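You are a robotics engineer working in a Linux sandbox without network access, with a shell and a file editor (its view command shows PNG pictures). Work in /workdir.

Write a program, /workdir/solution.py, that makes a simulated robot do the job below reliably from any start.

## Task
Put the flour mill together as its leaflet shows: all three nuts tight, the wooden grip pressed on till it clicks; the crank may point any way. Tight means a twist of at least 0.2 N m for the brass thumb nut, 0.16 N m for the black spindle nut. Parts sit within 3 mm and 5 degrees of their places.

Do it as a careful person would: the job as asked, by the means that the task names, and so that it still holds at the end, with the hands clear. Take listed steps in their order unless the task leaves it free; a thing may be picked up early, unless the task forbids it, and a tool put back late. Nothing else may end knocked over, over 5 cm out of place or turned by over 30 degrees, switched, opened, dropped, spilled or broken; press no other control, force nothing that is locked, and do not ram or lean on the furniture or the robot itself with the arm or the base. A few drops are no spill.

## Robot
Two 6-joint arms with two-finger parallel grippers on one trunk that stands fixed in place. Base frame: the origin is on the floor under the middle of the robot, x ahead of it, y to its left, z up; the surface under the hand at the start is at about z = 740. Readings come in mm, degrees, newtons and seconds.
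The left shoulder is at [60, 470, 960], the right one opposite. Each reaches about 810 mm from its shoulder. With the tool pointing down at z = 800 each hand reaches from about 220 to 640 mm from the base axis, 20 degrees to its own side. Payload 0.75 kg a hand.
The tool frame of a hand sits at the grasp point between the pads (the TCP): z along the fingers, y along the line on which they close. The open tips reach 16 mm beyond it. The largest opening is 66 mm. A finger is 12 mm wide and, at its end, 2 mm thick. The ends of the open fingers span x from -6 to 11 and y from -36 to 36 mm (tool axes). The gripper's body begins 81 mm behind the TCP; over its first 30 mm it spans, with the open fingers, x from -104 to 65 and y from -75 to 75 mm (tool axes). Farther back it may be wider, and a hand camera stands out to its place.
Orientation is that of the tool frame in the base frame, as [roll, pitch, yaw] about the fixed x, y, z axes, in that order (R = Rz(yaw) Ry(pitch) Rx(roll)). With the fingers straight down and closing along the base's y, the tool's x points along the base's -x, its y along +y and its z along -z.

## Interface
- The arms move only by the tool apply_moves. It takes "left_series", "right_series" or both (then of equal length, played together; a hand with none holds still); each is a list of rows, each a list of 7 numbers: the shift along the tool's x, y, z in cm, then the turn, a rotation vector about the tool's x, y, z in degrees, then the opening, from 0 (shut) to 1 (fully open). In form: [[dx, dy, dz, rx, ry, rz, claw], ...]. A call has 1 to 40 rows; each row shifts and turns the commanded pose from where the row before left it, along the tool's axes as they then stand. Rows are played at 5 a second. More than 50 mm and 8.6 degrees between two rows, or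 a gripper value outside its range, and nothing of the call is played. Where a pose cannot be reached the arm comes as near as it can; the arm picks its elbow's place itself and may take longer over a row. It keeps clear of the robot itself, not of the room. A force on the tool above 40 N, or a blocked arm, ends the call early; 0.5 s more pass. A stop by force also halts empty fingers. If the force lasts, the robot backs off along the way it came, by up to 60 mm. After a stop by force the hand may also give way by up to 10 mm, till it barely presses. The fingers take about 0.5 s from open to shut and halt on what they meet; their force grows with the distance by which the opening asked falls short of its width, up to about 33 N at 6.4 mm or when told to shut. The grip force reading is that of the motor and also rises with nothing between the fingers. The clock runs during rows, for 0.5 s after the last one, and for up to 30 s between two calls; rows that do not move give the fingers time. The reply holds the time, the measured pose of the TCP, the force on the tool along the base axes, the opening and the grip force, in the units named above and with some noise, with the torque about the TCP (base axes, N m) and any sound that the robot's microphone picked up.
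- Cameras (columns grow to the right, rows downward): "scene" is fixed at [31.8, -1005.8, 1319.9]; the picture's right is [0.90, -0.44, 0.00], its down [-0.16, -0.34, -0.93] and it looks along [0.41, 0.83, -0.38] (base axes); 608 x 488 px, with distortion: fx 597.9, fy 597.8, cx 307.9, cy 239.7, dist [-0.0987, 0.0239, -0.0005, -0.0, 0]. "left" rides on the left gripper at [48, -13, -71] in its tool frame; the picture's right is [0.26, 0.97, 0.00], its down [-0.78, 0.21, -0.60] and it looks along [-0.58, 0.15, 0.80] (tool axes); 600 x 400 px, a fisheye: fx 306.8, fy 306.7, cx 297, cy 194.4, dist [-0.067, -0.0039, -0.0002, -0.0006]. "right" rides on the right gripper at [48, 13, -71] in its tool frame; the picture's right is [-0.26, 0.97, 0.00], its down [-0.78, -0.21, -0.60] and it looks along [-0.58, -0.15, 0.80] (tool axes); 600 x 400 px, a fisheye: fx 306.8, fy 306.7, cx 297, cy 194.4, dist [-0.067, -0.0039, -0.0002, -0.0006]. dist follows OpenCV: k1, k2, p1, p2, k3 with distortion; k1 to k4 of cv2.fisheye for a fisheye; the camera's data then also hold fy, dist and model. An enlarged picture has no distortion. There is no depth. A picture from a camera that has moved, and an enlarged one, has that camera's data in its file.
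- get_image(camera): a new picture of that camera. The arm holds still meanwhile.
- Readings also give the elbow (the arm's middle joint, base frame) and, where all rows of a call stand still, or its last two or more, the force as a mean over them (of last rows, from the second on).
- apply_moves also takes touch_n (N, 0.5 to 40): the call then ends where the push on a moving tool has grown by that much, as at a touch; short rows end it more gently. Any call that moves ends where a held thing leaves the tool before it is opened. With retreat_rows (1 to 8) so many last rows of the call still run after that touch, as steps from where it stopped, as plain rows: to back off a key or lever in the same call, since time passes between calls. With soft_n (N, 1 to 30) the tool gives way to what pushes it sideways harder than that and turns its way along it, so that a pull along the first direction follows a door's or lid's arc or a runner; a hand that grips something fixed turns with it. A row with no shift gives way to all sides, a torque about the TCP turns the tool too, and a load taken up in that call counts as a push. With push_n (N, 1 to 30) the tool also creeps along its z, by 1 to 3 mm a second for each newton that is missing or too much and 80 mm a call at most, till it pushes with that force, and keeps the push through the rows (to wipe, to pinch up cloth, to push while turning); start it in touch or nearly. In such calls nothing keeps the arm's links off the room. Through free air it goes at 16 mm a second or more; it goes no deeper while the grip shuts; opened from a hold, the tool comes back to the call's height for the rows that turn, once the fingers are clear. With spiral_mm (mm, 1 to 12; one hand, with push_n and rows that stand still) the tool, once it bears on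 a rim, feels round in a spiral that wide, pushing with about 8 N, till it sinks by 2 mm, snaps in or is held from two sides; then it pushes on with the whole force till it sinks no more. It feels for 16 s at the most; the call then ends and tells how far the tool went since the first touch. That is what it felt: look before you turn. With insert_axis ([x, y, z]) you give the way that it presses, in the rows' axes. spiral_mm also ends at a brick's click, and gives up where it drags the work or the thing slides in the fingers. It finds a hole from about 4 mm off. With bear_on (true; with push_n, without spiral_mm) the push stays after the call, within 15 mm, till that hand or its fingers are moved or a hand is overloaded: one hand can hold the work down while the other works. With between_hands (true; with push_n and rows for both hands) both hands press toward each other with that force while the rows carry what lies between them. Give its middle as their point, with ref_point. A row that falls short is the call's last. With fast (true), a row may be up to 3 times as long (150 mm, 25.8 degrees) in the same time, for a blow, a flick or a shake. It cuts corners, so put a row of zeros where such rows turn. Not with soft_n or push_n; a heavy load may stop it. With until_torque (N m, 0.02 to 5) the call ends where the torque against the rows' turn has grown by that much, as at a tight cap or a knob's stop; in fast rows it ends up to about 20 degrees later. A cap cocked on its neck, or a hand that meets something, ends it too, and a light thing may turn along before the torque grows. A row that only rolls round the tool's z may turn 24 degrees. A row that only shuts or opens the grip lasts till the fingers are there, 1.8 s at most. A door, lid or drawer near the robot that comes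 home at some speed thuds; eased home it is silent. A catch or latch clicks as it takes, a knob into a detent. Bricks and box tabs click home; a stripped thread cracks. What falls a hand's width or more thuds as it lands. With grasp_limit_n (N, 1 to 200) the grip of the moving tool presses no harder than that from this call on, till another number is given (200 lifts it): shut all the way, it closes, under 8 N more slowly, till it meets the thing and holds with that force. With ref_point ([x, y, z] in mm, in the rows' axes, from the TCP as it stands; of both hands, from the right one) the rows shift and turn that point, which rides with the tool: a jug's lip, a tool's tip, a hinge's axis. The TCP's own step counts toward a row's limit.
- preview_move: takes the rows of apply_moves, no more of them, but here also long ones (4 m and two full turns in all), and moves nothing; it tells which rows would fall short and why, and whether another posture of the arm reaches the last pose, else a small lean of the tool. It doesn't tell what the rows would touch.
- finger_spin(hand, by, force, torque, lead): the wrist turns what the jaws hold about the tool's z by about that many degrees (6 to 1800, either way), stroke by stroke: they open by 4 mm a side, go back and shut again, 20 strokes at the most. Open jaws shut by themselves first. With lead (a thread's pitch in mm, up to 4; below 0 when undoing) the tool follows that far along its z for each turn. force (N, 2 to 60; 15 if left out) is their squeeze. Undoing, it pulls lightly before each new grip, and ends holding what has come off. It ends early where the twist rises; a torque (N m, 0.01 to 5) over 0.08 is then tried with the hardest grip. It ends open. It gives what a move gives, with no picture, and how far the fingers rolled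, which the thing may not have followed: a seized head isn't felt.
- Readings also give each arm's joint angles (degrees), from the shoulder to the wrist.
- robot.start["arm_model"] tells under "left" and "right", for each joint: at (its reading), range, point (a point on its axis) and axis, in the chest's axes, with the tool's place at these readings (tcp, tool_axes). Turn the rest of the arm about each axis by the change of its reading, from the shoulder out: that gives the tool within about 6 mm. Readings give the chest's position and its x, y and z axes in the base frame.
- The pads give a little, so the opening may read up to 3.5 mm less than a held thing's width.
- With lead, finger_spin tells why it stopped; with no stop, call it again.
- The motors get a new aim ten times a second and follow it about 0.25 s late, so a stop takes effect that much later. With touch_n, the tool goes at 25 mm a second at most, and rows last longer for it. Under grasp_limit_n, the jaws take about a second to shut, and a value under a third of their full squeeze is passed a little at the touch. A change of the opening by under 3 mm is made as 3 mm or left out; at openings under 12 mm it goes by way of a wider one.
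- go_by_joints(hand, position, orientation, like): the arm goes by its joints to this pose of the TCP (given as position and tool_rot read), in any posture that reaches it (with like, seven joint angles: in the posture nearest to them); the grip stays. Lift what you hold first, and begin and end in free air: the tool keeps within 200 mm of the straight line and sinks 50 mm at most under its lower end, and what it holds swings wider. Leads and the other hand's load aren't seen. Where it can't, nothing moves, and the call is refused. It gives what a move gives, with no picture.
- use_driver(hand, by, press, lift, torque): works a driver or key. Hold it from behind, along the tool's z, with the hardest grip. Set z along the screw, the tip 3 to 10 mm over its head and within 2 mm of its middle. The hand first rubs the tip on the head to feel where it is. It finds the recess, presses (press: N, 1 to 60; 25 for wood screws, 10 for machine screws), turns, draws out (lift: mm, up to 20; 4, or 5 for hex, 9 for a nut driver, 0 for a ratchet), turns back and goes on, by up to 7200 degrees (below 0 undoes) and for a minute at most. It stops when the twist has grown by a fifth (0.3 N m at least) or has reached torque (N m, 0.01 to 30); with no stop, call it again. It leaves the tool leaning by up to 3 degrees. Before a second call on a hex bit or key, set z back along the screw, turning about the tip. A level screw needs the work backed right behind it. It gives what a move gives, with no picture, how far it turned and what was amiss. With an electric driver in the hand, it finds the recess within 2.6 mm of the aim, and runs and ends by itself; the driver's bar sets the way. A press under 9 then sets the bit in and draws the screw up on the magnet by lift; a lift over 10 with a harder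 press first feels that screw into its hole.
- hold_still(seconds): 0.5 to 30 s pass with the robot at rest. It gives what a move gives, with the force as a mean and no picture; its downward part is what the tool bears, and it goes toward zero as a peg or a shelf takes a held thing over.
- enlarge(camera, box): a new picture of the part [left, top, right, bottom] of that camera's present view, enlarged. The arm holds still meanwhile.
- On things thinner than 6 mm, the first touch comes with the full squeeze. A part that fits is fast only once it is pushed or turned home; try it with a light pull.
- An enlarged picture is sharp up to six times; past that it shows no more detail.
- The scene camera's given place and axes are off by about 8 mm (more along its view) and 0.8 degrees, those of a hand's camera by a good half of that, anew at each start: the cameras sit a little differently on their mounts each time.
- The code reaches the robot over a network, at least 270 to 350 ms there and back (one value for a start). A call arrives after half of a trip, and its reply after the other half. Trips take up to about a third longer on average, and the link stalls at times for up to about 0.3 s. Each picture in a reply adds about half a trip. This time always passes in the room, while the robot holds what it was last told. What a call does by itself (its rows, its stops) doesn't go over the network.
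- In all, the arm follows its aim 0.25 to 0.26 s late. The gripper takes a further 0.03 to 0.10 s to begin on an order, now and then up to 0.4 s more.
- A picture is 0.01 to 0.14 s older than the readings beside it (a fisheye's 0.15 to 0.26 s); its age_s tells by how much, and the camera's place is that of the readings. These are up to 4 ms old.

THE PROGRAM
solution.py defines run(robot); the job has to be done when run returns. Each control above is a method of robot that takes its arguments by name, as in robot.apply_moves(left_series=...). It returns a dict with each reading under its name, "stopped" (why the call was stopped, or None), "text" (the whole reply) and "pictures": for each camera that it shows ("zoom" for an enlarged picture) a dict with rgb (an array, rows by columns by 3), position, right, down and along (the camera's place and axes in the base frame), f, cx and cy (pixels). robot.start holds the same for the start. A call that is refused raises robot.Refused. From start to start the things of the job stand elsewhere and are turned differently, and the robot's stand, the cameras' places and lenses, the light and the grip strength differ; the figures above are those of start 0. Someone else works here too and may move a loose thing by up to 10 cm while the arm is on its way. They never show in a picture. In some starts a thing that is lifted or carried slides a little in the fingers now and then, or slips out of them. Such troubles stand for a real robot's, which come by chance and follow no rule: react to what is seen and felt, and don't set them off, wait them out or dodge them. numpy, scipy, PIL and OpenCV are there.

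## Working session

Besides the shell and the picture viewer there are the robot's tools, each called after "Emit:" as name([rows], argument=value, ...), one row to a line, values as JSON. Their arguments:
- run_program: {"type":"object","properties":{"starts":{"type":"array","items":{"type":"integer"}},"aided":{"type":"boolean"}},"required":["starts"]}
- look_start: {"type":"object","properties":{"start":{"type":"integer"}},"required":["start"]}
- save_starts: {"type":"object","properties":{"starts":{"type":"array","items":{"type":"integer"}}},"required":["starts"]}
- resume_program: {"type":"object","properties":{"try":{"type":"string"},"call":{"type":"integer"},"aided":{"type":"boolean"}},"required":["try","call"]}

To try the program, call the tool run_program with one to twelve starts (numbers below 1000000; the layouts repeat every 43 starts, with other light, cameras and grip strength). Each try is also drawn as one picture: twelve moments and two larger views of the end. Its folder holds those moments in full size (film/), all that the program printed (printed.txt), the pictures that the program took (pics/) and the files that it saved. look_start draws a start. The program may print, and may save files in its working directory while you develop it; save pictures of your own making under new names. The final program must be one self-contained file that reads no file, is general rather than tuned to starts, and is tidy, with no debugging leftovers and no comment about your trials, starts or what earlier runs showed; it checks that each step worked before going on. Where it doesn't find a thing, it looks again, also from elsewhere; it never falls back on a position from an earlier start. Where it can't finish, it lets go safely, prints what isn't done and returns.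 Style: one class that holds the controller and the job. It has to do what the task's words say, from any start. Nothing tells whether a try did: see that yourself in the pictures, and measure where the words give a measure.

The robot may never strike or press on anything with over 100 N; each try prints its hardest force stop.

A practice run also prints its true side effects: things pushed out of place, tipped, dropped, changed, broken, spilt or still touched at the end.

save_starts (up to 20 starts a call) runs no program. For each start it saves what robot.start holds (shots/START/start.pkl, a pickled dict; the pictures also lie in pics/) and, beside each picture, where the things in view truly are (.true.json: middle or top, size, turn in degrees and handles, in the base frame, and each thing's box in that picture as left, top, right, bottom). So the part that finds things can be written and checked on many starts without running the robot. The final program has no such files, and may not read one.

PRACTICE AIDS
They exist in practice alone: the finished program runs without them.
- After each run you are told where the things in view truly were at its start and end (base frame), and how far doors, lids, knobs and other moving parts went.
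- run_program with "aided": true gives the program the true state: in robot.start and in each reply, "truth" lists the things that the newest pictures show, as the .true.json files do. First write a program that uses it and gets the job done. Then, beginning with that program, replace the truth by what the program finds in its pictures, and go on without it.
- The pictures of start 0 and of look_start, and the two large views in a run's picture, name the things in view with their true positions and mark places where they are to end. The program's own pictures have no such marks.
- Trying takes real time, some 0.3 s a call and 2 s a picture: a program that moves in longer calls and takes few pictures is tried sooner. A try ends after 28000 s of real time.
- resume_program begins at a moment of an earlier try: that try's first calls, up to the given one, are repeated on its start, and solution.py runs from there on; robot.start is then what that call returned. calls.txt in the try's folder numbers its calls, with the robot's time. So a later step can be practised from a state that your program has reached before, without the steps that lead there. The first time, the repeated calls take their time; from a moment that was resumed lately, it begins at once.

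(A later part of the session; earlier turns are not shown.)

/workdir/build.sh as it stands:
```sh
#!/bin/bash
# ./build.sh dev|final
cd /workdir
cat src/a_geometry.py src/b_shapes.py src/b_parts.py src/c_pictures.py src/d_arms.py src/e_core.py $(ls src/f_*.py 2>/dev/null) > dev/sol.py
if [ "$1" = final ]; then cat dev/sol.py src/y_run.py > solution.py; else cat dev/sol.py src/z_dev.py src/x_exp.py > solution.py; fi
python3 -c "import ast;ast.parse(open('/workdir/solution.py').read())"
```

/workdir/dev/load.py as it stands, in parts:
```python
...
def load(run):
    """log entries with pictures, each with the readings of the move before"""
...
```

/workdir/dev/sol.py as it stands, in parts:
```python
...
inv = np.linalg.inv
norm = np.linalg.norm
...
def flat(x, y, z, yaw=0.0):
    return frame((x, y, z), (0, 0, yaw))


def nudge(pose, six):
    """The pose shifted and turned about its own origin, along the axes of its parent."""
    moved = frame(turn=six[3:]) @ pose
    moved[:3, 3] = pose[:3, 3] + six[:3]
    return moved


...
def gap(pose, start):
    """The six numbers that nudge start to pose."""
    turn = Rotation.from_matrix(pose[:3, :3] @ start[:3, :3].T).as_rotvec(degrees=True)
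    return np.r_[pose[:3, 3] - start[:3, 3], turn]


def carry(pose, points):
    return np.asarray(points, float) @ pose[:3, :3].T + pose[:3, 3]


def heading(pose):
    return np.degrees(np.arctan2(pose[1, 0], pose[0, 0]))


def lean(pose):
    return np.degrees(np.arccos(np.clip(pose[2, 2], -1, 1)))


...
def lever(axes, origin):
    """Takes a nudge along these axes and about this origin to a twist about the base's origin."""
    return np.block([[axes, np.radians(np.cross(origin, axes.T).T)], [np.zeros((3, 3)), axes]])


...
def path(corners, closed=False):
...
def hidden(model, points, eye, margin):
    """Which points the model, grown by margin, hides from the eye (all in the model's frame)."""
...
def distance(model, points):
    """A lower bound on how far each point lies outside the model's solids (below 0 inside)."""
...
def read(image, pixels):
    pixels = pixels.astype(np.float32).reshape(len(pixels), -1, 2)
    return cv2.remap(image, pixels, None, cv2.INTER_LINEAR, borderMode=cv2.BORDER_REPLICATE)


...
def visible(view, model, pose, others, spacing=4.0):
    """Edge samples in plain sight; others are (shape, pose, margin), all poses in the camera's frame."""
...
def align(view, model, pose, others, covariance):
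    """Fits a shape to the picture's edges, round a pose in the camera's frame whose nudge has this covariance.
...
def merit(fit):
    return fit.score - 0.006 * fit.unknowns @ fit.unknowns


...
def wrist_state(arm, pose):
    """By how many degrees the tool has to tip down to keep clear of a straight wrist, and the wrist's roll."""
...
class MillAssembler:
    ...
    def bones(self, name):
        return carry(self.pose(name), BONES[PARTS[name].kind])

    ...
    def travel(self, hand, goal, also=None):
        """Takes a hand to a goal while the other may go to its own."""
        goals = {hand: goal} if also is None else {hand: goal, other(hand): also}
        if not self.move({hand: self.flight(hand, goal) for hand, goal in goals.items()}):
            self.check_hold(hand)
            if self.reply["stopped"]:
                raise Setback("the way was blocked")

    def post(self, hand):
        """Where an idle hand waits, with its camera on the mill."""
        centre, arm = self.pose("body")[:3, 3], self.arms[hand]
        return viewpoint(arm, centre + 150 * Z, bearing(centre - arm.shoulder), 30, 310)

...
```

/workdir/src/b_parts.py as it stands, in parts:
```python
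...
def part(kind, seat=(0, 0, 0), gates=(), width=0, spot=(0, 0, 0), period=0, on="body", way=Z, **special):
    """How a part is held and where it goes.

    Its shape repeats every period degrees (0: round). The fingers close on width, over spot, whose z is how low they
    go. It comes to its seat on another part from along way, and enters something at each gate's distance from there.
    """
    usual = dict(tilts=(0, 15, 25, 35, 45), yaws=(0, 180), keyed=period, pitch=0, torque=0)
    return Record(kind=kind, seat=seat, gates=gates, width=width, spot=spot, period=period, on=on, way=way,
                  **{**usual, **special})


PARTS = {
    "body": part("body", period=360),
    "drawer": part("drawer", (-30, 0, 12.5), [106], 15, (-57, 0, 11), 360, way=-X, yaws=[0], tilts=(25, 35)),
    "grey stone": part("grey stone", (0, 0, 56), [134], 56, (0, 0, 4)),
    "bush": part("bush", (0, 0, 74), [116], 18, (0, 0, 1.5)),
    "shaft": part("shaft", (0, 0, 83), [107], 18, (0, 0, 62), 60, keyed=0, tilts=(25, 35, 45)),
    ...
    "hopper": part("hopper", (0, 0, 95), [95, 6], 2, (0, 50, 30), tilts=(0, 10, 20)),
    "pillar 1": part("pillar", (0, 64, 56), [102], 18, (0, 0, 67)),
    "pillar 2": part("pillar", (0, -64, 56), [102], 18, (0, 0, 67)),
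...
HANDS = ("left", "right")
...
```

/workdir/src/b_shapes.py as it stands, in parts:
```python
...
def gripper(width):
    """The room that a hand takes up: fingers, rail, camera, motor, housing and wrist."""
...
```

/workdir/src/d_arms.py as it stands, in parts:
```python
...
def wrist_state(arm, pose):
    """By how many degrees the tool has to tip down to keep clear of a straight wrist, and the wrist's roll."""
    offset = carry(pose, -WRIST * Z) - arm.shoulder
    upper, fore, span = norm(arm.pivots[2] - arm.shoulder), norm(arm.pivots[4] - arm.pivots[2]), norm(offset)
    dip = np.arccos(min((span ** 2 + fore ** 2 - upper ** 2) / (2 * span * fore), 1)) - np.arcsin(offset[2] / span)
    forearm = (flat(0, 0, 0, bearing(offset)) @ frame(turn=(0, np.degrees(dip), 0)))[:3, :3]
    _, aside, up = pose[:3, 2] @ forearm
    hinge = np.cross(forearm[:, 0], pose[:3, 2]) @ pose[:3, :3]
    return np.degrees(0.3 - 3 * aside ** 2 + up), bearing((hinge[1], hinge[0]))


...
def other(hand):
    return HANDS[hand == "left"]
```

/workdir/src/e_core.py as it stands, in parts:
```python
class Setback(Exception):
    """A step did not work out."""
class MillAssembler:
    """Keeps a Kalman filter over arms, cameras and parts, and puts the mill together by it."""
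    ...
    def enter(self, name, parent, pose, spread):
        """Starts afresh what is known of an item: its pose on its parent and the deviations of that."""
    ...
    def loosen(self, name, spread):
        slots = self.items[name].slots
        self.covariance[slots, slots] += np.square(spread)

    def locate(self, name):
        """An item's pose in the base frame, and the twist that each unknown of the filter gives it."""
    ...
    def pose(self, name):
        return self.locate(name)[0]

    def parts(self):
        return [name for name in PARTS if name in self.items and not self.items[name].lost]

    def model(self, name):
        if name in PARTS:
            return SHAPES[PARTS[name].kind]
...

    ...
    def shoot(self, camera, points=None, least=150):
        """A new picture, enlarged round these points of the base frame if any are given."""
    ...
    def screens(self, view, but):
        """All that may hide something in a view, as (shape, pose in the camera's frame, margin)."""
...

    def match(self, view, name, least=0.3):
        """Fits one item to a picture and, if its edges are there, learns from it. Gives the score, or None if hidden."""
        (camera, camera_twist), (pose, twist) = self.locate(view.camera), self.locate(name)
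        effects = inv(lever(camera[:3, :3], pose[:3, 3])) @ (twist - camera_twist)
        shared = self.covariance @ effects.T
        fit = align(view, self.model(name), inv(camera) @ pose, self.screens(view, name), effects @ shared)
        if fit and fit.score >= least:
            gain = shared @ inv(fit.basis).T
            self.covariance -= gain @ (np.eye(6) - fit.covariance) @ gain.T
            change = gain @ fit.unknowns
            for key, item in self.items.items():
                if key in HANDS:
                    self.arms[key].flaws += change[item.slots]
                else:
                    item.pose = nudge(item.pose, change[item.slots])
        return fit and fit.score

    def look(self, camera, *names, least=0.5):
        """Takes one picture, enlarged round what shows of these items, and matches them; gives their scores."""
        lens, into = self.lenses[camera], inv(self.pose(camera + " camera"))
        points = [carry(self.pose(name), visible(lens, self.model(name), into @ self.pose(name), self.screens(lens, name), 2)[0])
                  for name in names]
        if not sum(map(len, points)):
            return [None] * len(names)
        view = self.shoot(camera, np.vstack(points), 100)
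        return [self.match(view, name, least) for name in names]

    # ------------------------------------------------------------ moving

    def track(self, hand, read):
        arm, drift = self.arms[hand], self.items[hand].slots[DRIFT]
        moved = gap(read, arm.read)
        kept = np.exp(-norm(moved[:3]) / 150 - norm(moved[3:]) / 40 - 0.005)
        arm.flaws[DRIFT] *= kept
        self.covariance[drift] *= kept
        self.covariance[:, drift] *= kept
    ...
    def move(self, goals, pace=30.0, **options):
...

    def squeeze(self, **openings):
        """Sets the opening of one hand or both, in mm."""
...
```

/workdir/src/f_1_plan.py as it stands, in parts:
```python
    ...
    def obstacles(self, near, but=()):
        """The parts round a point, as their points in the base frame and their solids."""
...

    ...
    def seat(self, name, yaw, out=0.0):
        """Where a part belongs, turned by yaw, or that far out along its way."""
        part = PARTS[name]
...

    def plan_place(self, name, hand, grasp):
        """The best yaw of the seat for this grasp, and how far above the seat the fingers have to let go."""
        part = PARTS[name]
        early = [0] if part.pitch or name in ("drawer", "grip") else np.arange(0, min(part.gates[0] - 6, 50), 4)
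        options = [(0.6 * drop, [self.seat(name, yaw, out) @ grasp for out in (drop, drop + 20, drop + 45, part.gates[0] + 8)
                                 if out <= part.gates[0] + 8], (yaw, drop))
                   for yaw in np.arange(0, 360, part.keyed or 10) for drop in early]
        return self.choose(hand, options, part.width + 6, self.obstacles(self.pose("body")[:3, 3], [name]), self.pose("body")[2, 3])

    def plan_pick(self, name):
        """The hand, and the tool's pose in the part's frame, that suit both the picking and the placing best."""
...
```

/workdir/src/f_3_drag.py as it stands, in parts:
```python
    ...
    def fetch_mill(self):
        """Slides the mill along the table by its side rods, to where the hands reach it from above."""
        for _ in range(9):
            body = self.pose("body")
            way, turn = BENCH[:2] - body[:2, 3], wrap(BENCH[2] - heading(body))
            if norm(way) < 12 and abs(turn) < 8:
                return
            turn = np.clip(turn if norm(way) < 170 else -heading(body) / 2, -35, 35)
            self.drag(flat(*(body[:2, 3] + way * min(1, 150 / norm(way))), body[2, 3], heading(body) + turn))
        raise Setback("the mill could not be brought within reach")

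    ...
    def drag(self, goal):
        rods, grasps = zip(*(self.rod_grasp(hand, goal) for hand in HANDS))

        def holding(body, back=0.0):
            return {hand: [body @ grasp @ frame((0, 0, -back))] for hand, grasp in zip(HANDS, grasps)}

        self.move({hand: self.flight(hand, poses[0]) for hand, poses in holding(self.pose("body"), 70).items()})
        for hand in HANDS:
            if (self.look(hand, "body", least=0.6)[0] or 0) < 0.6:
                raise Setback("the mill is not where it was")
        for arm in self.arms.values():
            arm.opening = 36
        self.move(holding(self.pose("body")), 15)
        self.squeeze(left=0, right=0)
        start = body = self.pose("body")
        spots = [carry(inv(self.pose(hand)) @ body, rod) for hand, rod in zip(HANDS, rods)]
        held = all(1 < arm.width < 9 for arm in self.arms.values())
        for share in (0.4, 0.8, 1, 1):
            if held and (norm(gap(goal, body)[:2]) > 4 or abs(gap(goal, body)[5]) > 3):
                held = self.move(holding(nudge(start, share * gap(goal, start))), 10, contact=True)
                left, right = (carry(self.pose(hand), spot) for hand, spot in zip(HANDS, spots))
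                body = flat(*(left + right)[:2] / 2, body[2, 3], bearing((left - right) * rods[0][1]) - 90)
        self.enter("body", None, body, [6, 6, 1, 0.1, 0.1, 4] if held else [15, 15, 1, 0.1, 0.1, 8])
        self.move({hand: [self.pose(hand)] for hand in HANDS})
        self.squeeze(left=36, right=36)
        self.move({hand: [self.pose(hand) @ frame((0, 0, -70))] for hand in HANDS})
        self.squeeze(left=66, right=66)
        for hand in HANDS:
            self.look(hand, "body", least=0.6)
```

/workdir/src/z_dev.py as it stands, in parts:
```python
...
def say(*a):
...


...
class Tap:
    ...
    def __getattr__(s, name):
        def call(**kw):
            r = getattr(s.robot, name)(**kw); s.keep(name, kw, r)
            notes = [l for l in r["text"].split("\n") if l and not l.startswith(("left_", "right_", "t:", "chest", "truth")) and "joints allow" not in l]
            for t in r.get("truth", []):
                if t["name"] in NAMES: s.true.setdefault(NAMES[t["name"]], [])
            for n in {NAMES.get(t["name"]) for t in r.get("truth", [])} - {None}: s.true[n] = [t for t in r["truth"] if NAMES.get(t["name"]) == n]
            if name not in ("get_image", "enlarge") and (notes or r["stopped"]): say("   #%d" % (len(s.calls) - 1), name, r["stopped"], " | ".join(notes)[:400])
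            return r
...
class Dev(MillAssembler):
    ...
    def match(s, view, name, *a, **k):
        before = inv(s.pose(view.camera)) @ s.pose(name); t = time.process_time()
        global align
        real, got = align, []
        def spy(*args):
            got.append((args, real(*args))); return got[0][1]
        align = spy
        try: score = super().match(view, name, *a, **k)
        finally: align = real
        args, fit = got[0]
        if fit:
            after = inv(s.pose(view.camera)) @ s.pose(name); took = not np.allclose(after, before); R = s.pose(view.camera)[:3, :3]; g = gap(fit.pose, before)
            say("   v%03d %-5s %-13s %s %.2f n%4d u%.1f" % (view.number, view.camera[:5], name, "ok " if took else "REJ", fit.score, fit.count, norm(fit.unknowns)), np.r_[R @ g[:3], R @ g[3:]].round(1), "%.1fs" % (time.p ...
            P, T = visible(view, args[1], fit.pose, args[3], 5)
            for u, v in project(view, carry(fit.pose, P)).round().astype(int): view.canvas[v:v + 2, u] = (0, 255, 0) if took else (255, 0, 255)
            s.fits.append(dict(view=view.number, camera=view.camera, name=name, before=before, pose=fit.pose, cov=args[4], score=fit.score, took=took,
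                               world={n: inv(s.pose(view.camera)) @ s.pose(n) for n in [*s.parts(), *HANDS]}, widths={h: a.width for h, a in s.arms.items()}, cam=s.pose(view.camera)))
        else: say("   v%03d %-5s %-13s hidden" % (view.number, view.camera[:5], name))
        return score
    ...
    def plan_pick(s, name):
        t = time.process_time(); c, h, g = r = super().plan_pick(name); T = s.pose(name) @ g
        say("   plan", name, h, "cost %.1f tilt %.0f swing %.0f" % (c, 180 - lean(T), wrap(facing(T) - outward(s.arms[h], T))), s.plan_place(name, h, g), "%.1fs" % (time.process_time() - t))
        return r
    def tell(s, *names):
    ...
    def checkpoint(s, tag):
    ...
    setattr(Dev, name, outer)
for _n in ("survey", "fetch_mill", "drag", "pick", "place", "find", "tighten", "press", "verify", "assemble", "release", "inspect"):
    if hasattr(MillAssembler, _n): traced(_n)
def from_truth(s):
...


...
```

View /workdir/runs/018_start1/film.png

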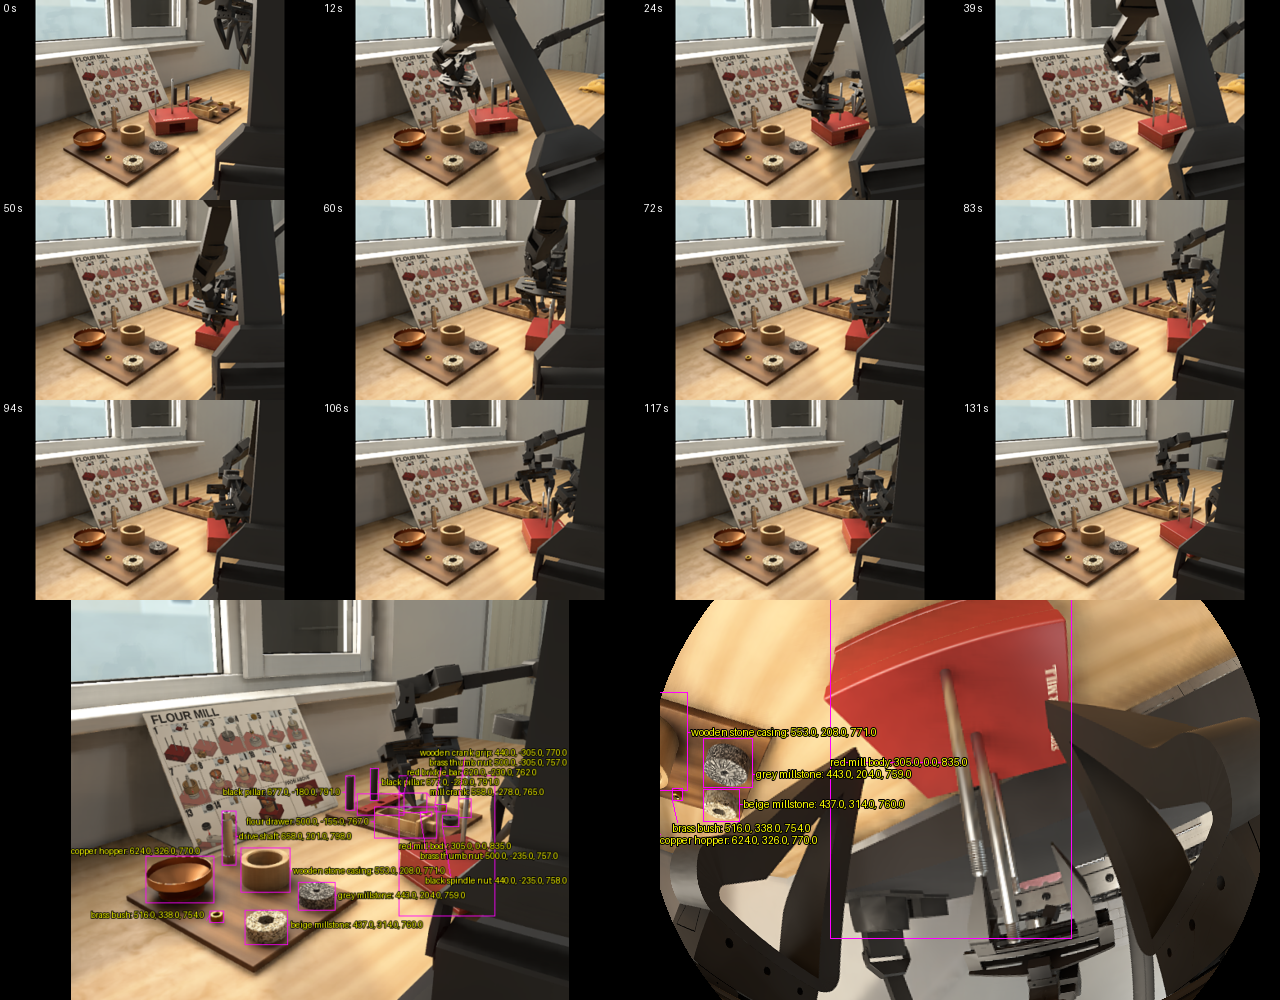

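```bash
cd /workdir && python3 - <<'E'
s=open('src/f_3_drag.py').read()
s=s.replace('''            if norm(way) < 12 and abs(turn) < 8:
                return
            turn = np.clip(turn if norm(way) < 170 else -heading(body) / 2, -35, 35)
            self.drag(flat(*(body[:2, 3] + way * min(1, 150 / norm(way))), body[2, 3], heading(body) + turn))
''','''            if norm(way) < 16 and abs(turn) < 10:
                return
            legs = np.ceil(max(norm(way) / 125, abs(turn) / 38))
            self.drag(flat(*(body[:2, 3] + way / [legs, 1]), body[2, 3], heading(body) + turn / legs))
''')
s=s.replace('''holding(nudge(start, share * gap(goal, start))), 10''','''holding(flat(0, 0, 3) @ nudge(start, share * gap(goal, start))), 10''')
s=s.replace("for share in (0.4, 0.8, 1, 1):","for share in (0.3, 0.65, 1, 1):").replace("> 4 or abs(gap(goal, body)[5]) > 3","> 7 or abs(gap(goal, body)[5]) > 5")
open('src/f_3_drag.py','w').write(s)
s=open('src/f_1_plan.py').read()
s=s.replace("(0.6 * drop,","(0.4 * drop,")
open('src/f_1_plan.py','w').write(s)
s=open('src/z_dev.py').read()
s=s.replace('''and "joints allow" not in l]''','''and "joints allow" not in l and "stops so far" not in l]''')
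s=s.replace('''s.plan_place(name, h, g), "%.1fs"''','''"place %.1f %s" % (lambda c, t: (c, np.array(t)))(*s.plan_place(name, h, g)), "%.1fs"''')
open('src/z_dev.py','w').write(s)
E
./build.sh dev; cat > dev/state.py <<'E'
import sys; sys.path.insert(0,'/workdir/dev')
from replay import *; from sol import *
def restore(run,tag):
    d=pickle.load(open(f'/workdir/runs/{run}/state_{tag}.pkl','rb')); s=MillAssembler.__new__(MillAssembler); s.__dict__.update(d); return s
E
cat > /tmp/p.py <<'E'
import sys; sys.path.insert(0,'/workdir/dev')
from state import *
s=restore('018_start1','body'); c,h,g=s.plan_pick('drawer'); P=s.seat('drawer',0)@g; m=gripper(21); ob=s.obstacles(s.pose('body')[:3,3],['drawer'])
corners=np.vstack([k.corners for k in m.solids]); sp=carry(P,corners)
print(P,distance(m,carry(inv(P),ob.points)).min(),sp[:,2].round(), [distance(a,carry(b,sp)).min() for a,b in ob.solids], wrist_state(s.arms[h],P),wrist_state(s.arms[h],s.seat('drawer',0,114)@g))
E
python3 /tmp/p.py
```

```text
[[ -0.37  -0.91   0.17 266.89]
 [ -0.83   0.41   0.39 -82.29]
 [ -0.42   0.    -0.91 781.11]
 [  0.     0.     0.     1.  ]] 11.717616563100597 [ 768.  763.  763.  768.  824.  806.  806.  824.  840.  815.  815.  840.  860.  841.  841.  860.  768.  763.  763.  768.  824.  806.  806.  824.  840.  815.  815.  840.  860.  841.  841.  860.  884.  864.  864.  884.
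  862.  842.  842.  862.  887.  859.  860.  887.  884.  856.  856.  884.  859.  839.  839.  859.  838.  818.  818.  838.  961.  911.  911.  961.  916.  865.  865.  916. 1006.  973.  973. 1007.  916.  882.  882.  916.] [np.float64(12.710133232631833)] (np.float64(6.364441578167968), np.float64(-16.262792348401764)) (np.float64(18.573934423107605), np.float64(-127.75235150006829))
```

```bash
cd /workdir && python3 - <<'E'
s=open('src/d_arms.py').read()
s=s.replace("np.degrees(0.3 - 3 * aside ** 2 + up)","np.degrees(0.24 - 3 * aside ** 2 + up)")
open('src/d_arms.py','w').write(s)
s=open('src/b_parts.py').read()
s=s.replace("(-57, 0, 11), 360, way=-X, yaws=[0], tilts=(25, 35))","(-61, 0, 10), 360, way=-X, yaws=[0], tilts=[11])")
s=s.replace("(0, 0, 67)","(0, 0, 68)")
open('src/b_parts.py','w').write(s)

s=open('src/e_core.py').read()
a=s.index('    def match('); b=s.index('    def look(')
s=s[:a]+'''    def match(self, view, name, least=0.5, jolt=None):
        """Fits one item to a picture and, if its edges are there, learns from it. Gives the score, or None if hidden.

        A jolt is how far the item may have moved since it was last seen; it counts only if it fits much better.
        """
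        (camera, camera_twist), (pose, twist) = self.locate(view.camera), self.locate(name)
        effects, slots = inv(lever(camera[:3, :3], pose[:3, 3])) @ (twist - camera_twist), self.items[name].slots
        scene, expected = (view, self.model(name), inv(camera) @ pose, self.screens(view, name)), effects @ self.covariance @ effects.T
        fit = align(*scene, expected)
        if fit and jolt is not None and merit(fit) < 0.75:
            wide = align(*scene, expected + effects[:, slots] * np.square(jolt) @ effects[:, slots].T)
            if wide.score >= least and merit(wide) > merit(fit) + 0.06:
                self.loosen(name, jolt)
                fit = wide
        if fit and fit.score >= least:
            gain = self.covariance @ effects.T @ inv(fit.basis).T
            self.covariance -= gain @ (np.eye(6) - fit.covariance) @ gain.T
            change = gain @ fit.unknowns
            for key, item in self.items.items():
                if key in HANDS:
                    self.arms[key].flaws += change[item.slots]
                else:
                    item.pose = nudge(item.pose, change[item.slots])
        return fit and fit.score

    def jolt(self, name):
        """How far a part may move unseen: a little in the fingers, more on the table, not at all on the mill."""
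        parent, turn = self.items[name].parent, 8 * bool(PARTS[name].period)
        return [4, 1, 4, 4, 10, 4] if parent in HANDS else None if parent else [8, 8, 0.5, 0, 0, turn]

'''+s[b:]
a=s.index('    def look('); b=s.index('    # ------------------------------------------------------------ moving')
s=s[:a]+'''    def look(self, camera, *names, also=(), round=()):
        """Takes a picture, enlarged round what shows of the named parts and round some points.

        Matches those parts and the ones given also, and tells for each named one whether it was seen there.
        """
        lens, into = self.lenses[camera], inv(self.pose(camera + " camera"))
        points = [carry(self.pose(name), visible(lens, self.model(name), into @ self.pose(name), self.screens(lens, name), 2)[0])
                  for name in names]
        if not sum(map(len, points)):
            return [None] * len(names)
        view = self.shoot(camera, np.vstack([*points, *round]), 100)
        scores = {name: self.match(view, name, PARTS[name].least, self.jolt(name)) for name in (*names, *also)}
        return [scores[name] and scores[name] >= PARTS[name].least for name in names]

'''+s[b:]
s=s.replace("round=()","spots=()").replace("*points, *round]","*points, *spots]")
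open('src/e_core.py','w').write(s)

s=open('src/b_parts.py').read()
s=s.replace("keyed=period, pitch=0, torque=0)","keyed=period, pitch=0, torque=0, least=0.5)").replace('part("body", period=360)','part("body", period=360, least=0.6)').replace("56, (0, 0, 4))","56, (0, 0, 4), least=0.4)")
open('src/b_parts.py','w').write(s)
s=open('src/f_3_drag.py').read()
s=s.replace('''if (self.look(hand, "body", least=0.6)[0] or 0) < 0.6:''','''if not self.look(hand, "body")[0]:''').replace(', least=0.6)',')')
open('src/f_3_drag.py','w').write(s)

s=open('src/z_dev.py').read()
s=s.replace("got.append((args, real(*args))); return got[0][1]","got.append((args, real(*args))); return got[-1][1]")
s=s.replace("        args, fit = got[0]\n","        args, fit = got[-1] if got[-1][1] and got[-1][1].score == score else got[0]\n")
s=s.replace('''"ok " if took else "REJ"''','''("ok " if args is got[0][0] else "JLT") if took else "REJ"''')
s=s.replace('"verify",','"verify", "thread", "mount", "screw",')
open('src/z_dev.py','w').write(s)
E
cat > src/f_4_parts.py <<'E'

    # ------------------------------------------------------------ picking and placing

    def mounted(self):
        return [name for name in self.parts() if self.items[name].parent in PARTS]

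    def check_hold(self, hand):
        arm = self.arms[hand]
        if arm.held and (arm.width < PARTS[arm.held].width - 6 or "left the tool" in str(self.reply["stopped"])):
            raise Setback(f"the {arm.held} slipped out")

    def pick(self, name):
        """Takes a part and lifts it; gives the hand that holds it."""
        part, (cost, hand, grasp) = PARTS[name], self.plan_pick(name)
        if cost > 400:
            raise Setback(f"the {name} cannot be taken where it is")
        arm = self.arms[hand]

        def above(lift):
            return flat(0, 0, lift) @ self.pose(name) @ grasp

        clear = self.bones(name)[:, 2].max() - carry(above(0), 16 * Z)[2] + 10
        arm.opening = 66
        self.travel(hand, above(clear + 50), self.post(other(hand)))
        for lift in (clear, 0):
            self.loosen(name, [1, 1, 0.3, 0, 0, bool(part.period)])
            if not self.look(hand, name)[0]:
                raise Setback(f"the {name} is not where it was")
            arm.opening = 66 if lift else min(part.width + 20, 66)
            if not lift:
                self.squeeze(**{hand: arm.opening})
            self.move({hand: [above(lift)]}, 12)
        if norm(gap(self.pose(hand), above(0))[:3]) > 1.5:
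            self.move({hand: [above(0)]})
        self.squeeze(**{hand: 0})
        if not -5 < arm.width - part.width < 5:
            raise Setback(f"the fingers missed the {name}")
        held = inv(self.pose(hand)) @ self.pose(name)
        held[1, 3] = inv(grasp)[1, 3]
        self.enter(name, hand, held, [1, 0.7, 1, 1.5, 2, 2])
        arm.held = name
        self.move({hand: [flat(0, 0, 25) @ self.pose(hand)]}, 12)
        self.check_hold(hand)
        if not self.look(hand, name)[0]:
            raise Setback(f"the {name} is not in the fingers")
        return hand

    def sight(self, name, hand, gate):
        """Measures a held part against the mill, with its own hand's camera and with the other one from the side."""
        self.loosen("body", [0.3, 0.3, 0.05, 0.01, 0.01, 0.15])
        self.loosen(name, [0.1, 0.1, 0.1, 0.2, 0.3, 0.1])
        mill, entry = ["body", *self.mounted()], self.seat(name, 0, gate)[:3, 3] + carry(self.pose("body")[:3, :3] @ np.eye(3, 4), [0, 0, 0])
        own = self.look(hand, name, "body", also=self.mounted())[0]
        side = self.look(other(hand), name, also=mill, spots=[entry - 30 * Z])[0]
        if not own and not side:
            raise Setback(f"the {name} is not in the fingers")

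    def place(self, name, hand):
        part, arm = PARTS[name], self.arms[hand]
        yaw, drop = self.plan_place(name, hand, inv(self.items[name].pose))[1]

        def aim(out):
            return self.seat(name, yaw, out) @ inv(self.items[name].pose)

        def miss(out):
            return gap(self.pose(name), self.seat(name, yaw, out))

        def reach(out, pace=8):
            """Leads the part to that far from its seat; tells by how much it fell short."""
            self.move({hand: [aim(out)]}, pace, rest=2)
            self.check_hold(hand)
            return miss(out)[:3] @ self.pose("body")[:3, :3] @ part.way

        self.travel(hand, aim(part.gates[0] + 16))
        for gate in part.gates:
            if gate < drop:
                break
            for attempt in range(4):
                if attempt or gate < part.gates[0]:
                    reach(gate + 12)
                self.sight(name, hand, gate)
                reach(gate + 4)
                self.sight(name, hand, gate)
                say("   miss", miss(gate + 4).round(2))
                if part.pitch:
                    return self.screw(name, hand, aim)
                if reach(max(gate - 10, -2), 4) < 5:
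                    break
            else:
                raise Setback(f"the {name} does not go on")
        short = reach(drop if drop else -2)
        say("   short", short)
        self.let_go(hand, self.seat(name, yaw), drop + short)

    def let_go(self, hand, seat, out):
        """Opens the fingers and lifts them clear, leaving the part at most that far out of its seat."""
        arm, name = self.arms[hand], self.arms[hand].held
        part = PARTS[name]
        self.move({hand: [self.pose(hand)]})
        self.squeeze(**{hand: arm.width + 7})
        arm.held, out = None, max(out, 2)
        local = inv(self.pose(part.on)) @ seat
        self.enter(name, part.on, nudge(local, np.r_[part.way * out / 3, 0, 0, 0]),
                   np.r_[0.4 + abs(part.way) * out / 2.5, 0.4, 0.4, 3 * bool(part.period)])
        lift = self.bones(name)[:, 2].max() - carry(self.pose(hand), 16 * Z)[2] + 20
        self.move({hand: [flat(0, 0, max(lift, 20)) @ self.pose(hand)]}, 15)
        self.squeeze(**{hand: 66})

    def verify(self, name, hand):
        """Whether pictures show the part in its seat."""
        part = PARTS[name]
        self.loosen("body", [0.5, 0.5, 0.05, 0.01, 0.01, 0.3])
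        rest = [key for key in self.mounted() if key != name]
        seen = [self.look(camera, "body", name, also=rest)[1] for camera in (other(hand), hand)]
        off = self.items[name].pose[:3, 3] - part.seat
        say("   seat", name, seen, off.round(2), "lean %.1f yaw %.1f" % (lean(self.items[name].pose), heading(self.items[name].pose)))
        return any(seen) and norm(off) < 2.5
E
sed -i 's/ + carry(self.pose("body")\[:3, :3\] @ np.eye(3, 4), \[0, 0, 0\])//' src/f_4_parts.py
cat > src/x_exp.py <<'E'
def experiment(s):
    if not s.resumed:
        from_truth(s)
        s.move({h: [s.post(h)] for h in HANDS})
        for h in HANDS:
            v = s.shoot(h, carry(s.pose(h), [(0, -50, 16), (0, 50, 16), (0, 0, -20)])); s.match(v, h + " fingers")
            s.look(h, "body")
        s.fetch_mill(); s.tell("body"); s.checkpoint("body")
    for n in list(PARTS)[1:11]:
        if n in s.mounted(): continue
        h = s.pick(n); s.tell(n); s.place(n, h); ok = s.verify(n, h); s.tell(n, "body"); s.checkpoint(n)
        if not ok: break
E
./build.sh dev
```

```text
(no output)
```

Emit:
run_program(starts=[1], aided=true)

```text
start 1: the program ran to its end; ended at 139 s after 85 calls; force stops 0; side effects: mill drawer is still touched; picture: runs/019_start1/film.png
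truly, at the start (base frame, mm): red mill body middle [535.0, 21.0, 835.0], turned -125.0 degrees; flour drawer middle [500.0, -155.0, 767.0], turned -90.0 degrees; grey millstone middle [443.0, 204.0, 759.0], turned -87.0 degrees; brass bush middle [516.0, 338.0, 754.0], turned -87.0 degrees; drive shaft middle [658.0, 201.0, 798.0], turned -87.0 degrees; beige millstone middle [437.0, 314.0, 760.0], turned -87.0 degrees; wooden stone casing middle [553.0, 208.0, 771.0], turned -87.0 degrees; copper hopper middle [624.0, 326.0, 770.0], turned -87.0 degrees; black pillar middle [677.0, -180.0, 791.0], turned -90.0 degrees; black pillar middle [677.0, -280.0, 791.0], turned -90.0 degrees; red bridge bar middle [620.0, -230.0, 762.0], turned -90.0 degrees; mill crank middle [558.0, -278.0, 765.0], turned -90.0 degrees; brass thumb nut middle [500.0, -235.0, 757.0], turned -90.0 degrees; brass thumb nut middle [500.0, -305.0, 757.0], turned -90.0 degrees; black spindle nut middle [440.0, -235.0, 758.0], turned -90.0 degrees; wooden crank grip middle [440.0, -305.0, 770.0], turned -90.0 degrees
truly, at the end (base frame, mm): red mill body middle [309.0, -1.0, 835.0], turned -27.0 degrees; flour drawer middle [240.0, -136.0, 801.0], turned -27.0 degrees; grey millstone middle [443.0, 204.0, 759.0], turned -87.0 degrees; brass bush middle [516.0, 338.0, 754.0], turned -87.0 degrees; drive shaft middle [658.0, 201.0, 798.0], turned -87.0 degrees; beige millstone middle [437.0, 314.0, 760.0], turned -87.0 degrees; wooden stone casing middle [553.0, 208.0, 771.0], turned -87.0 degrees; copper hopper middle [624.0, 326.0, 770.0], turned -87.0 degrees; black pillar middle [677.0, -180.0, 791.0], turned -90.0 degrees; black pillar middle [677.0, -280.0, 791.0], turned -90.0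 degrees; red bridge bar middle [620.0, -230.0, 762.0], turned -90.0 degrees; mill crank middle [558.0, -278.0, 765.0], turned -90.0 degrees; brass thumb nut middle [500.0, -235.0, 757.0], turned -90.0 degrees; brass thumb nut middle [500.0, -305.0, 757.0], turned -90.0 degrees; black spindle nut middle [440.0, -235.0, 758.0], turned -90.0 degrees; wooden crank grip middle [440.0, -305.0, 770.0], turned -90.0 degrees
Traceback (most recent call last):
  File "solution.py", line 1252, in run
    try: experiment(job)
         ~~~~~~~~~~^^^^^
  File "solution.py", line 1265, in experiment
    h = s.pick(n); s.tell(n); s.place(n, h); ok = s.verify(n, h); s.tell(n, "body"); s.checkpoint(n)
                              ~~~~~~~^^^^^^
  File "solution.py", line 1230, in outer
    try: return inner(s, *a, **k)
                ~~~~~^^^^^^^^^^^^
  File "solution.py", line 1109, in place
    raise Setback(f"the {name} does not go on")
<run_path>.Setback: the drawer does not go on
```

```bash
cd /workdir && L=runs/019_start1/log.txt; grep -n "strain\|> drag" $L | cut -c1-150; sed -n '/checkpoint body/,$p' $L | cut -c1-170 | head -100
```

```text
8:> drag #5 t3
16:   #11 left  to [540.  72. 823.] err [ 4.1  4.5 -7.4  0.3 -0.2  0.2] F [ 16. -10.  -8.] w 5.8 strain [ 0.5 -0.8  0.1 -0.   0.6  0.6]
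17:   #11 right to [485. -43. 823.] err [-2.7  1.9 -7.1 -0.2  0.3  0.9] F [ 10.  11. -11.] w 5.8 strain [-0.2 -0.9  0.2 -0.7  0.   1.2]
18:   #12 left  to [502.  69. 823.] err [ 0.9  6.7 -8.7  1.   0.9  0.1] F [ 14.  -9. -12.] w 5.8 strain [ 1.1 -1.6  0.1  0.1 -0.1  0.9]
19:   #12 right to [470. -55. 823.] err [-5.4  0.7 -6.8 -0.5  0.4  0.7] F [ 12.  11. -11.] w 5.8 strain [-0.6 -1.3 -0.3 -0.9  0.2  1.8]
20:   #13 left  to [463.  64. 823.] err [ 2.2  4.9 -8.7  0.2  0.5  0.8] F [ 17. -12. -17.] w 5.8 strain [ 1.6 -2.4 -0.1  0.2  0.5  0.5]
21:   #13 right to [457. -64. 823.] err [-2.7 -2.3 -5.9 -0.9  0.5  0.4] F [ 11.  11. -13.] w 5.8 strain [-0.7 -1.7  0.   0.   0.   1.2]
30:> drag #19 t30
38:   #25 left  to [431.  65. 823.] err [ 7.7  4.6 -4.3 -0.1 -0.2  1. ] F [ 15. -11. -10.] w 5.8 strain [ 0.9 -0.7  0.2 -0.4  0.6  0.6]
39:   #25 right to [443. -62. 823.] err [-3.2  4.3 -1.4 -0.2 -0.1  0.6] F [-5. -2. -1.] w 5.8 strain [-0.6 -0.3  0.3  0.3  0.1 -0.2]
40:   #26 left  to [392.  62. 823.] err [ 2.3  4.4 -6.2  0.9  0.4  0.1] F [ 16. -11. -14.] w 5.8 strain [ 1.3 -1.4  0.4  0.5  0.2  0.1]
41:   #26 right to [429. -60. 823.] err [-6.3  2.  -2.1 -0.1  0.3  1.2] F [-11.  -5.  -1.] w 5.8 strain [-1.1 -0.4 -0.   0.1 -0.3  0.6]
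42:   #27 left  to [354.  56. 823.] err [-5.1  1.2 -4.3  0.6  0.4 -0.5] F [ 13. -13. -19.] w 5.8 strain [ 1.  -1.5 -0.1  0.4  0.1  0.4]
43:   #27 right to [415. -56. 823.] err [-4.3  1.8 -3.6 -0.3  0.5  0.2] F [-11.  -5.  -2.] w 5.8 strain [-1.4 -0.7 -0.1  0.  -0.3  0.3]
52:> drag #33 t58
60:   #39 left  to [318.  49. 823.] err [16.7 12.1 -5.3  0.5  0.3  2.5] F [ 12.  -6. -13.] w 5.8 strain [ 2.4 -0.7  0.1  0.   0.  -0.1]
61:   #39 right to [399. -50. 823.] err [-1.2 -3.3 -7.  -1.   0.3  0.9] F [-10.  -8.  -3.] w 5.8 strain [ 0.  -0.8  0.4  0.6 -0.7  0. ]
62:   #40 left  to [285.  40. 823.] err [-13.4  -1.3  -4.9   0.5   0.7  -0.9] F [  3.  -2. -14.] w 5.8 strain [ 0.8 -0.7 -0.5 -0.3 -0.  -0.5]
63:   #40 right to [384. -41. 823.] err [-7.3  2.  -5.8 -0.4  0.   0.7] F [-12.  -9.  -9.] w 5.8 strain [-0.6 -1.  -0.5  0.5  0.   0. ]
64:   #41 left  to [253.  30. 823.] err [-3.4 -0.6  0.1  0.1  0.  -0.5] F [  0.   2. -10.] w 5.8 strain [ 0.4 -0.6 -0.7 -0.5 -0.  -0.3]
65:   #41 right to [367. -30. 823.] err [ 0.4  0.8  0.1 -0.2 -0.1 -0.2] F [-12. -10.  -9.] w 5.8 strain [-0.7 -1.2 -0.   0.7 -0.2 -0.5]
checkpoint body call 47
> pick #47 t82 drawer
   plan drawer right cost 14.1 tilt 11 swing -40 place 8.6 [0 0] 0.0s
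   #48 right to [ 438. -155.  861.] err [-0.2  3.7  5.7  0.9 -0.2 -0. ] F [1. 1. 3.] w 66.0
   #48 left  to [183. 162. 979.] err [ 0.1 -0.3  5.7 -0.7 -0.3 -0.2] F [ 2. -6.  0.] w 65.6
   v017 right drawer        ok  0.92 n 696 u0.9 [-1.4 -0.7  0.8 -0.   0.1 -0.3] 0.4s
   #50 right to [ 438. -155.  811.] err [ 1.4  0.6 -0.4 -0.  -0.3 -0.2] F [0. 2. 3.] w 66.0
   v018 right drawer        ok  0.91 n 745 u1.0 [ 0.4 -0.1 -0.3 -0.  -0.1 -0. ] 0.4s
   #52 squeeze {'right': 35} [(34.7, 0.0)]
   #53 right to [ 438. -155.  777.] err [-0.2 -0.9  1.8  0.   0.1 -0.2] F [2. 1. 2.] w 34.7
   #54 right to [ 438. -155.  777.] err [ 0.4 -0.1 -1.3  0.1 -0.   0.2] F [-2. -2.  3.] w 34.7
   #55 squeeze {'right': 0} [(15.0, 33.1)]
   #56 right to [ 438. -155.  801.] err [-1.9 -2.6 -3.6 -0.6  0.5 -0.2] F [-1.  0. -7.] w 15.0
   v019 right drawer        ok  0.93 n 339 u0.5 [ 0.1 -0.2  0.5  0.1  0.1 -0.2] 0.4s
   est drawer [ 508.7 -157.9  788.9] z 770.9..807.0 yaw -90.6 lean 0.7 true [([498.0, -158.0, 788.0], [770.0, 807.0], -90.0)]
> place #57 t105 drawer right
   #58 apply_moves None right hand out of reach, approached as far as the arm can: row 26 (row 26: the arm would meet the robot's body; short by 12.0 mm and 0.0 degrees)
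   #58 right to [ 211. -191.  778.] err [ 2.2  3.3 34.8  0.6 -0.7  0.3] F [0. 2. 3.] w 15.0
   v020 right drawer        ok  0.97 n 212 u2.1 [ 0.5  0.2 -0.3  0.1  0.1  0. ] 0.2s
   v020 right body          ok  0.81 n 390 u1.2 [ 0.4 -0.   1.2  0.1 -0.2  0.1] 0.2s
   v021 left  drawer        ok  0.86 n 409 u2.6 [-0.2 -2.6  0.  -0.4 -0.2 -0.1] 0.2s
   v021 left  body          ok  0.87 n 421 u2.1 [ 0.7  0.2 -0.1  0.1 -0.   0.1] 0.2s
   #61 apply_moves None right hand out of reach, approached as far as the arm can: row 1 (row 1: the arm would meet the robot's body; short by 6.0 mm and 0.0 degrees)
   #61 right to [ 217. -181.  777.] err [-4.9 -8.3 34.8  0.1 -0.4 -0. ] F [0. 1. 3.] w 15.0
   v022 right drawer        ok  0.98 n 210 u0.7 [ 0.1  0.  -0.1  0.   0.   0. ] 0.2s
   v022 right body          ok  0.81 n 390 u0.5 [ 0.  -0.1 -0.  -0.  -0.   0. ] 0.2s
   v023 left  drawer        ok  0.88 n 408 u1.2 [ 0.1  0.   0.  -0.1 -0.1 -0. ] 0.2s
   v023 left  body          ok  0.87 n 407 u0.6 [ 0.   0.1  0.   0.   0.  -0. ] 0.1s
   miss [-5.46 -8.05 34.82  0.12 -0.32  0.05]
   #64 apply_moves None right hand out of reach, approached as far as the arm can: row 1 (row 1: the arm would meet the robot's body; short by 4.0 mm and 0.0 degrees)
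   #64 right to [ 224. -168.  777.] err [-11.5 -21.1  33.9   0.   -0.3   0. ] F [-1.  0.  3.] w 15.0
   #65 apply_moves None right hand out of reach, approached as far as the arm can: row 1 (row 1: the arm would meet the robot's body; short by 9.0 mm and 1.0 degrees)
   #65 right to [ 214. -188.  777.] err [-1.7 -1.6 33.8  0.  -0.3  0. ] F [-1.  0.  2.] w 15.0
   v024 right drawer        ok  0.97 n 212 u0.8 [ 0.1  0.  -0.   0.   0.1  0. ] 0.2s
   v024 right body          ok  0.81 n 392 u0.6 [ 0.1 -0.1  0.1 -0.  -0.  -0. ] 0.1s
   v025 left  drawer        ok  0.87 n 410 u1.3 [ 0.1  0.2 -0.1 -0.1 -0.1 -0. ] 0.2s
   v025 left  body          ok  0.86 n 411 u0.5 [-0.1 -0.1  0.   0.   0.  -0. ] 0.1s
   #68 apply_moves None right hand out of reach, approached as far as the arm can: row 1 (row 1: the arm would meet the robot's body; short by 6.0 mm and 0.0 degrees)
   #68 right to [ 217. -181.  777.] err [-5.4 -8.9 33.4 -0.1 -0.2  0. ] F [0. 0. 2.] w 15.0
   v026 right drawer        ok  0.97 n 211 u1.0 [ 0.1 -0.  -0.   0.1  0.1  0.1] 0.2s
   v026 right body          ok  0.81 n 388 u0.5 [-0.  -0.1 -0.  -0.  -0.  -0. ] 0.1s
   v027 left  drawer        ok  0.87 n 411 u1.0 [ 0.   0.   0.  -0.1 -0.1 -0. ] 0.2s
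   v027 left  body          ok  0.86 n 412 u0.5 [ 0.  0.  0.  0.  0. -0.] 0.1s
   miss [-5.78 -8.98 33.48 -0.03 -0.23  0.05]
   #71 apply_moves None right hand out of reach, approached as far as the arm can: row 1 (row 1: the arm would meet the robot's body; short by 6.0 mm and 0.0 degrees)
   #71 right to [ 223. -168.  777.] err [-11.6 -21.5  33.1  -0.1  -0.2   0.1] F [-0. -1.  2.] w 15.0
   #72 apply_moves None right hand out of reach, approached as far as the arm can: row 1 (row 1: the arm would meet the robot's body; short by 8.0 mm and 1.0 degrees)
   #72 right to [ 213. -188.  777.] err [-1.7 -2.  33.  -0.1 -0.2 -0. ] F [-1. -0.  1.] w 15.0
   v028 right drawer        ok  0.97 n 210 u0.7 [ 0.   0.  -0.   0.   0.1  0.1] 0.2s
   v028 right body          ok  0.81 n 391 u0.7 [ 0.1  0.1  0.1 -0.  -0.   0. ] 0.1s
   v029 left  drawer        ok  0.86 n 410 u1.2 [-0.2 -0.1  0.  -0.1 -0.1 -0.1] 0.2s
   v029 left  body          ok  0.86 n 410 u0.5 [0.1 0.  0.  0.  0.  0. ] 0.1s
   #75 apply_moves None right hand out of reach, approached as far as the arm can: row 1 (row 1: the arm would meet the robot's body; short by 7.0 mm and 0.0 degrees)
   #75 right to [ 217. -181.  777.] err [-5.6 -9.5 32.8 -0.1 -0.2 -0. ] F [-1. -0.  2.] w 15.0
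   v030 right drawer        ok  0.97 n 209 u0.8 [ 0.1 -0.  -0.   0.1  0.1  0.1] 0.2s
   v030 right body          ok  0.81 n 387 u0.4 [-0.  0.  0. -0. -0. -0.] 0.1s
   v031 left  drawer        ok  0.87 n 405 u1.0 [ 0.1  0.  -0.  -0.1 -0.1 -0. ] 0.2s
   v031 left  body          ok  0.86 n 408 u0.5 [ 0. -0.  0.  0.  0. -0.] 0.1s
   miss [-6.   -9.43 32.86 -0.12 -0.17  0.01]
   #78 apply_moves None right hand out of reach, approached as far as the arm can: row 1 (row 1: the arm would meet the robot's body; short by 5.0 mm and 0.0 degrees)
   #78 right to [ 224. -168.  777.] err [-12.  -22.   32.5  -0.2  -0.2  -0. ] F [-0. -0.  2.] w 15.0
   #79 apply_moves None right hand out of reach, approached as far as the arm can: row 1 (row 1: the arm would meet the robot's body; short by 9.0 mm and 1.0 degrees)
   #79 right to [ 214. -188.  777.] err [-2.  -2.5 32.5 -0.2 -0.2 -0. ] F [-1. -1.  1.] w 15.0
   v032 right drawer        ok  0.97 n 212 u0.7 [-0.   0.  -0.   0.   0.1  0.1] 0.2s
   v032 right body          ok  0.81 n 387 u0.4 [-0.  -0.  -0.1 -0.  -0.  -0. ] 0.1s
   v033 left  drawer        ok  0.87 n 411 u0.8 [-0.  -0.1  0.  -0.1 -0.1 -0. ] 0.2s
   v033 left  body          ok  0.86 n 400 u0.2 [ 0.  0.  0.  0. -0.  0.] 0.1s
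   #82 apply_moves None right hand out of reach, approached as far as the arm can: row 1 (row 1: the arm would meet the robot's body; short by 6.0 mm and 0.0 degrees)
   #82 right to [ 217. -181.  777.] err [-5.5 -9.8 32.4 -0.2 -0.1 -0. ] F [-2.  1.  2.] w 15.0
   v034 right drawer        ok  0.96 n 211 u0.7 [ 0.   0.  -0.   0.1  0.1  0.1] 0.2s
   v034 right body          ok  0.81 n 389 u0.3 [ 0. -0. -0. -0. -0. -0.] 0.1s
   v035 left  drawer        ok  0.87 n 410 u0.8 [-0.  -0.1 -0.  -0.1 -0.1 -0. ] 0.2s
   v035 left  body          ok  0.86 n 401 u0.3 [ 0. -0.  0.  0. -0.  0.] 0.1s
   miss [-6.11 -9.69 32.35 -0.17 -0.11 -0.  ]
   #85 apply_moves None right hand out of reach, approached as far as the arm can: row 1 (row 1: the arm would meet the robot's body; short by 6.0 mm and 0.0 degrees)
   #85 right to [ 224. -168.  777.] err [-11.9 -22.4  32.3  -0.2  -0.1  -0. ] F [-1. -1.  1.] w 15.0
! Setback in place the drawer does not go on
Traceback (most recent call last):
  File "solution.py", line 1252, in run
    try: experiment(job)
         ~~~~~~~~~~^^^^^
  File "solution.py", line 1265, in experiment
    h = s.pick(n); s.tell(n); s.place(n, h); ok = s.verify(n, h); s.tell(n, "body"); s.checkpoint(n)
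                              ~~~~~~~^^^^^^
  File "solution.py", line 1230, in outer
    try: return inner(s, *a, **k)
                ~~~~~^^^^^^^^^^^^
  File "solution.py", line 1109, in place
    raise Setback(f"the {name} does not go on")
<run_path>.Setback: the drawer does not go on

left flaws [ 0.99  0.83 -0.6  -3.04  0.31 -1.67 -0.03  1.84  1.08  0.45  0.19  3.84 -5.08 -0.36  0.41  0.35  0.04  0.04  0.03] mount [ 3.24 -2.45 -0.56 -0.84 -0.26 -0.56]
right flaws [ 0.44  0.2   0.32 -1.83  1.43 -1.5   3.75  1.3   2.15  0.02  1.06 -6.75 -3.82 -0.01  0.02 -0.02 -0.02  0.06 -0.07] mount [-4.49  0.97 -4.78 -0.14  0.24 -0.12
cpu 17.803532831
```

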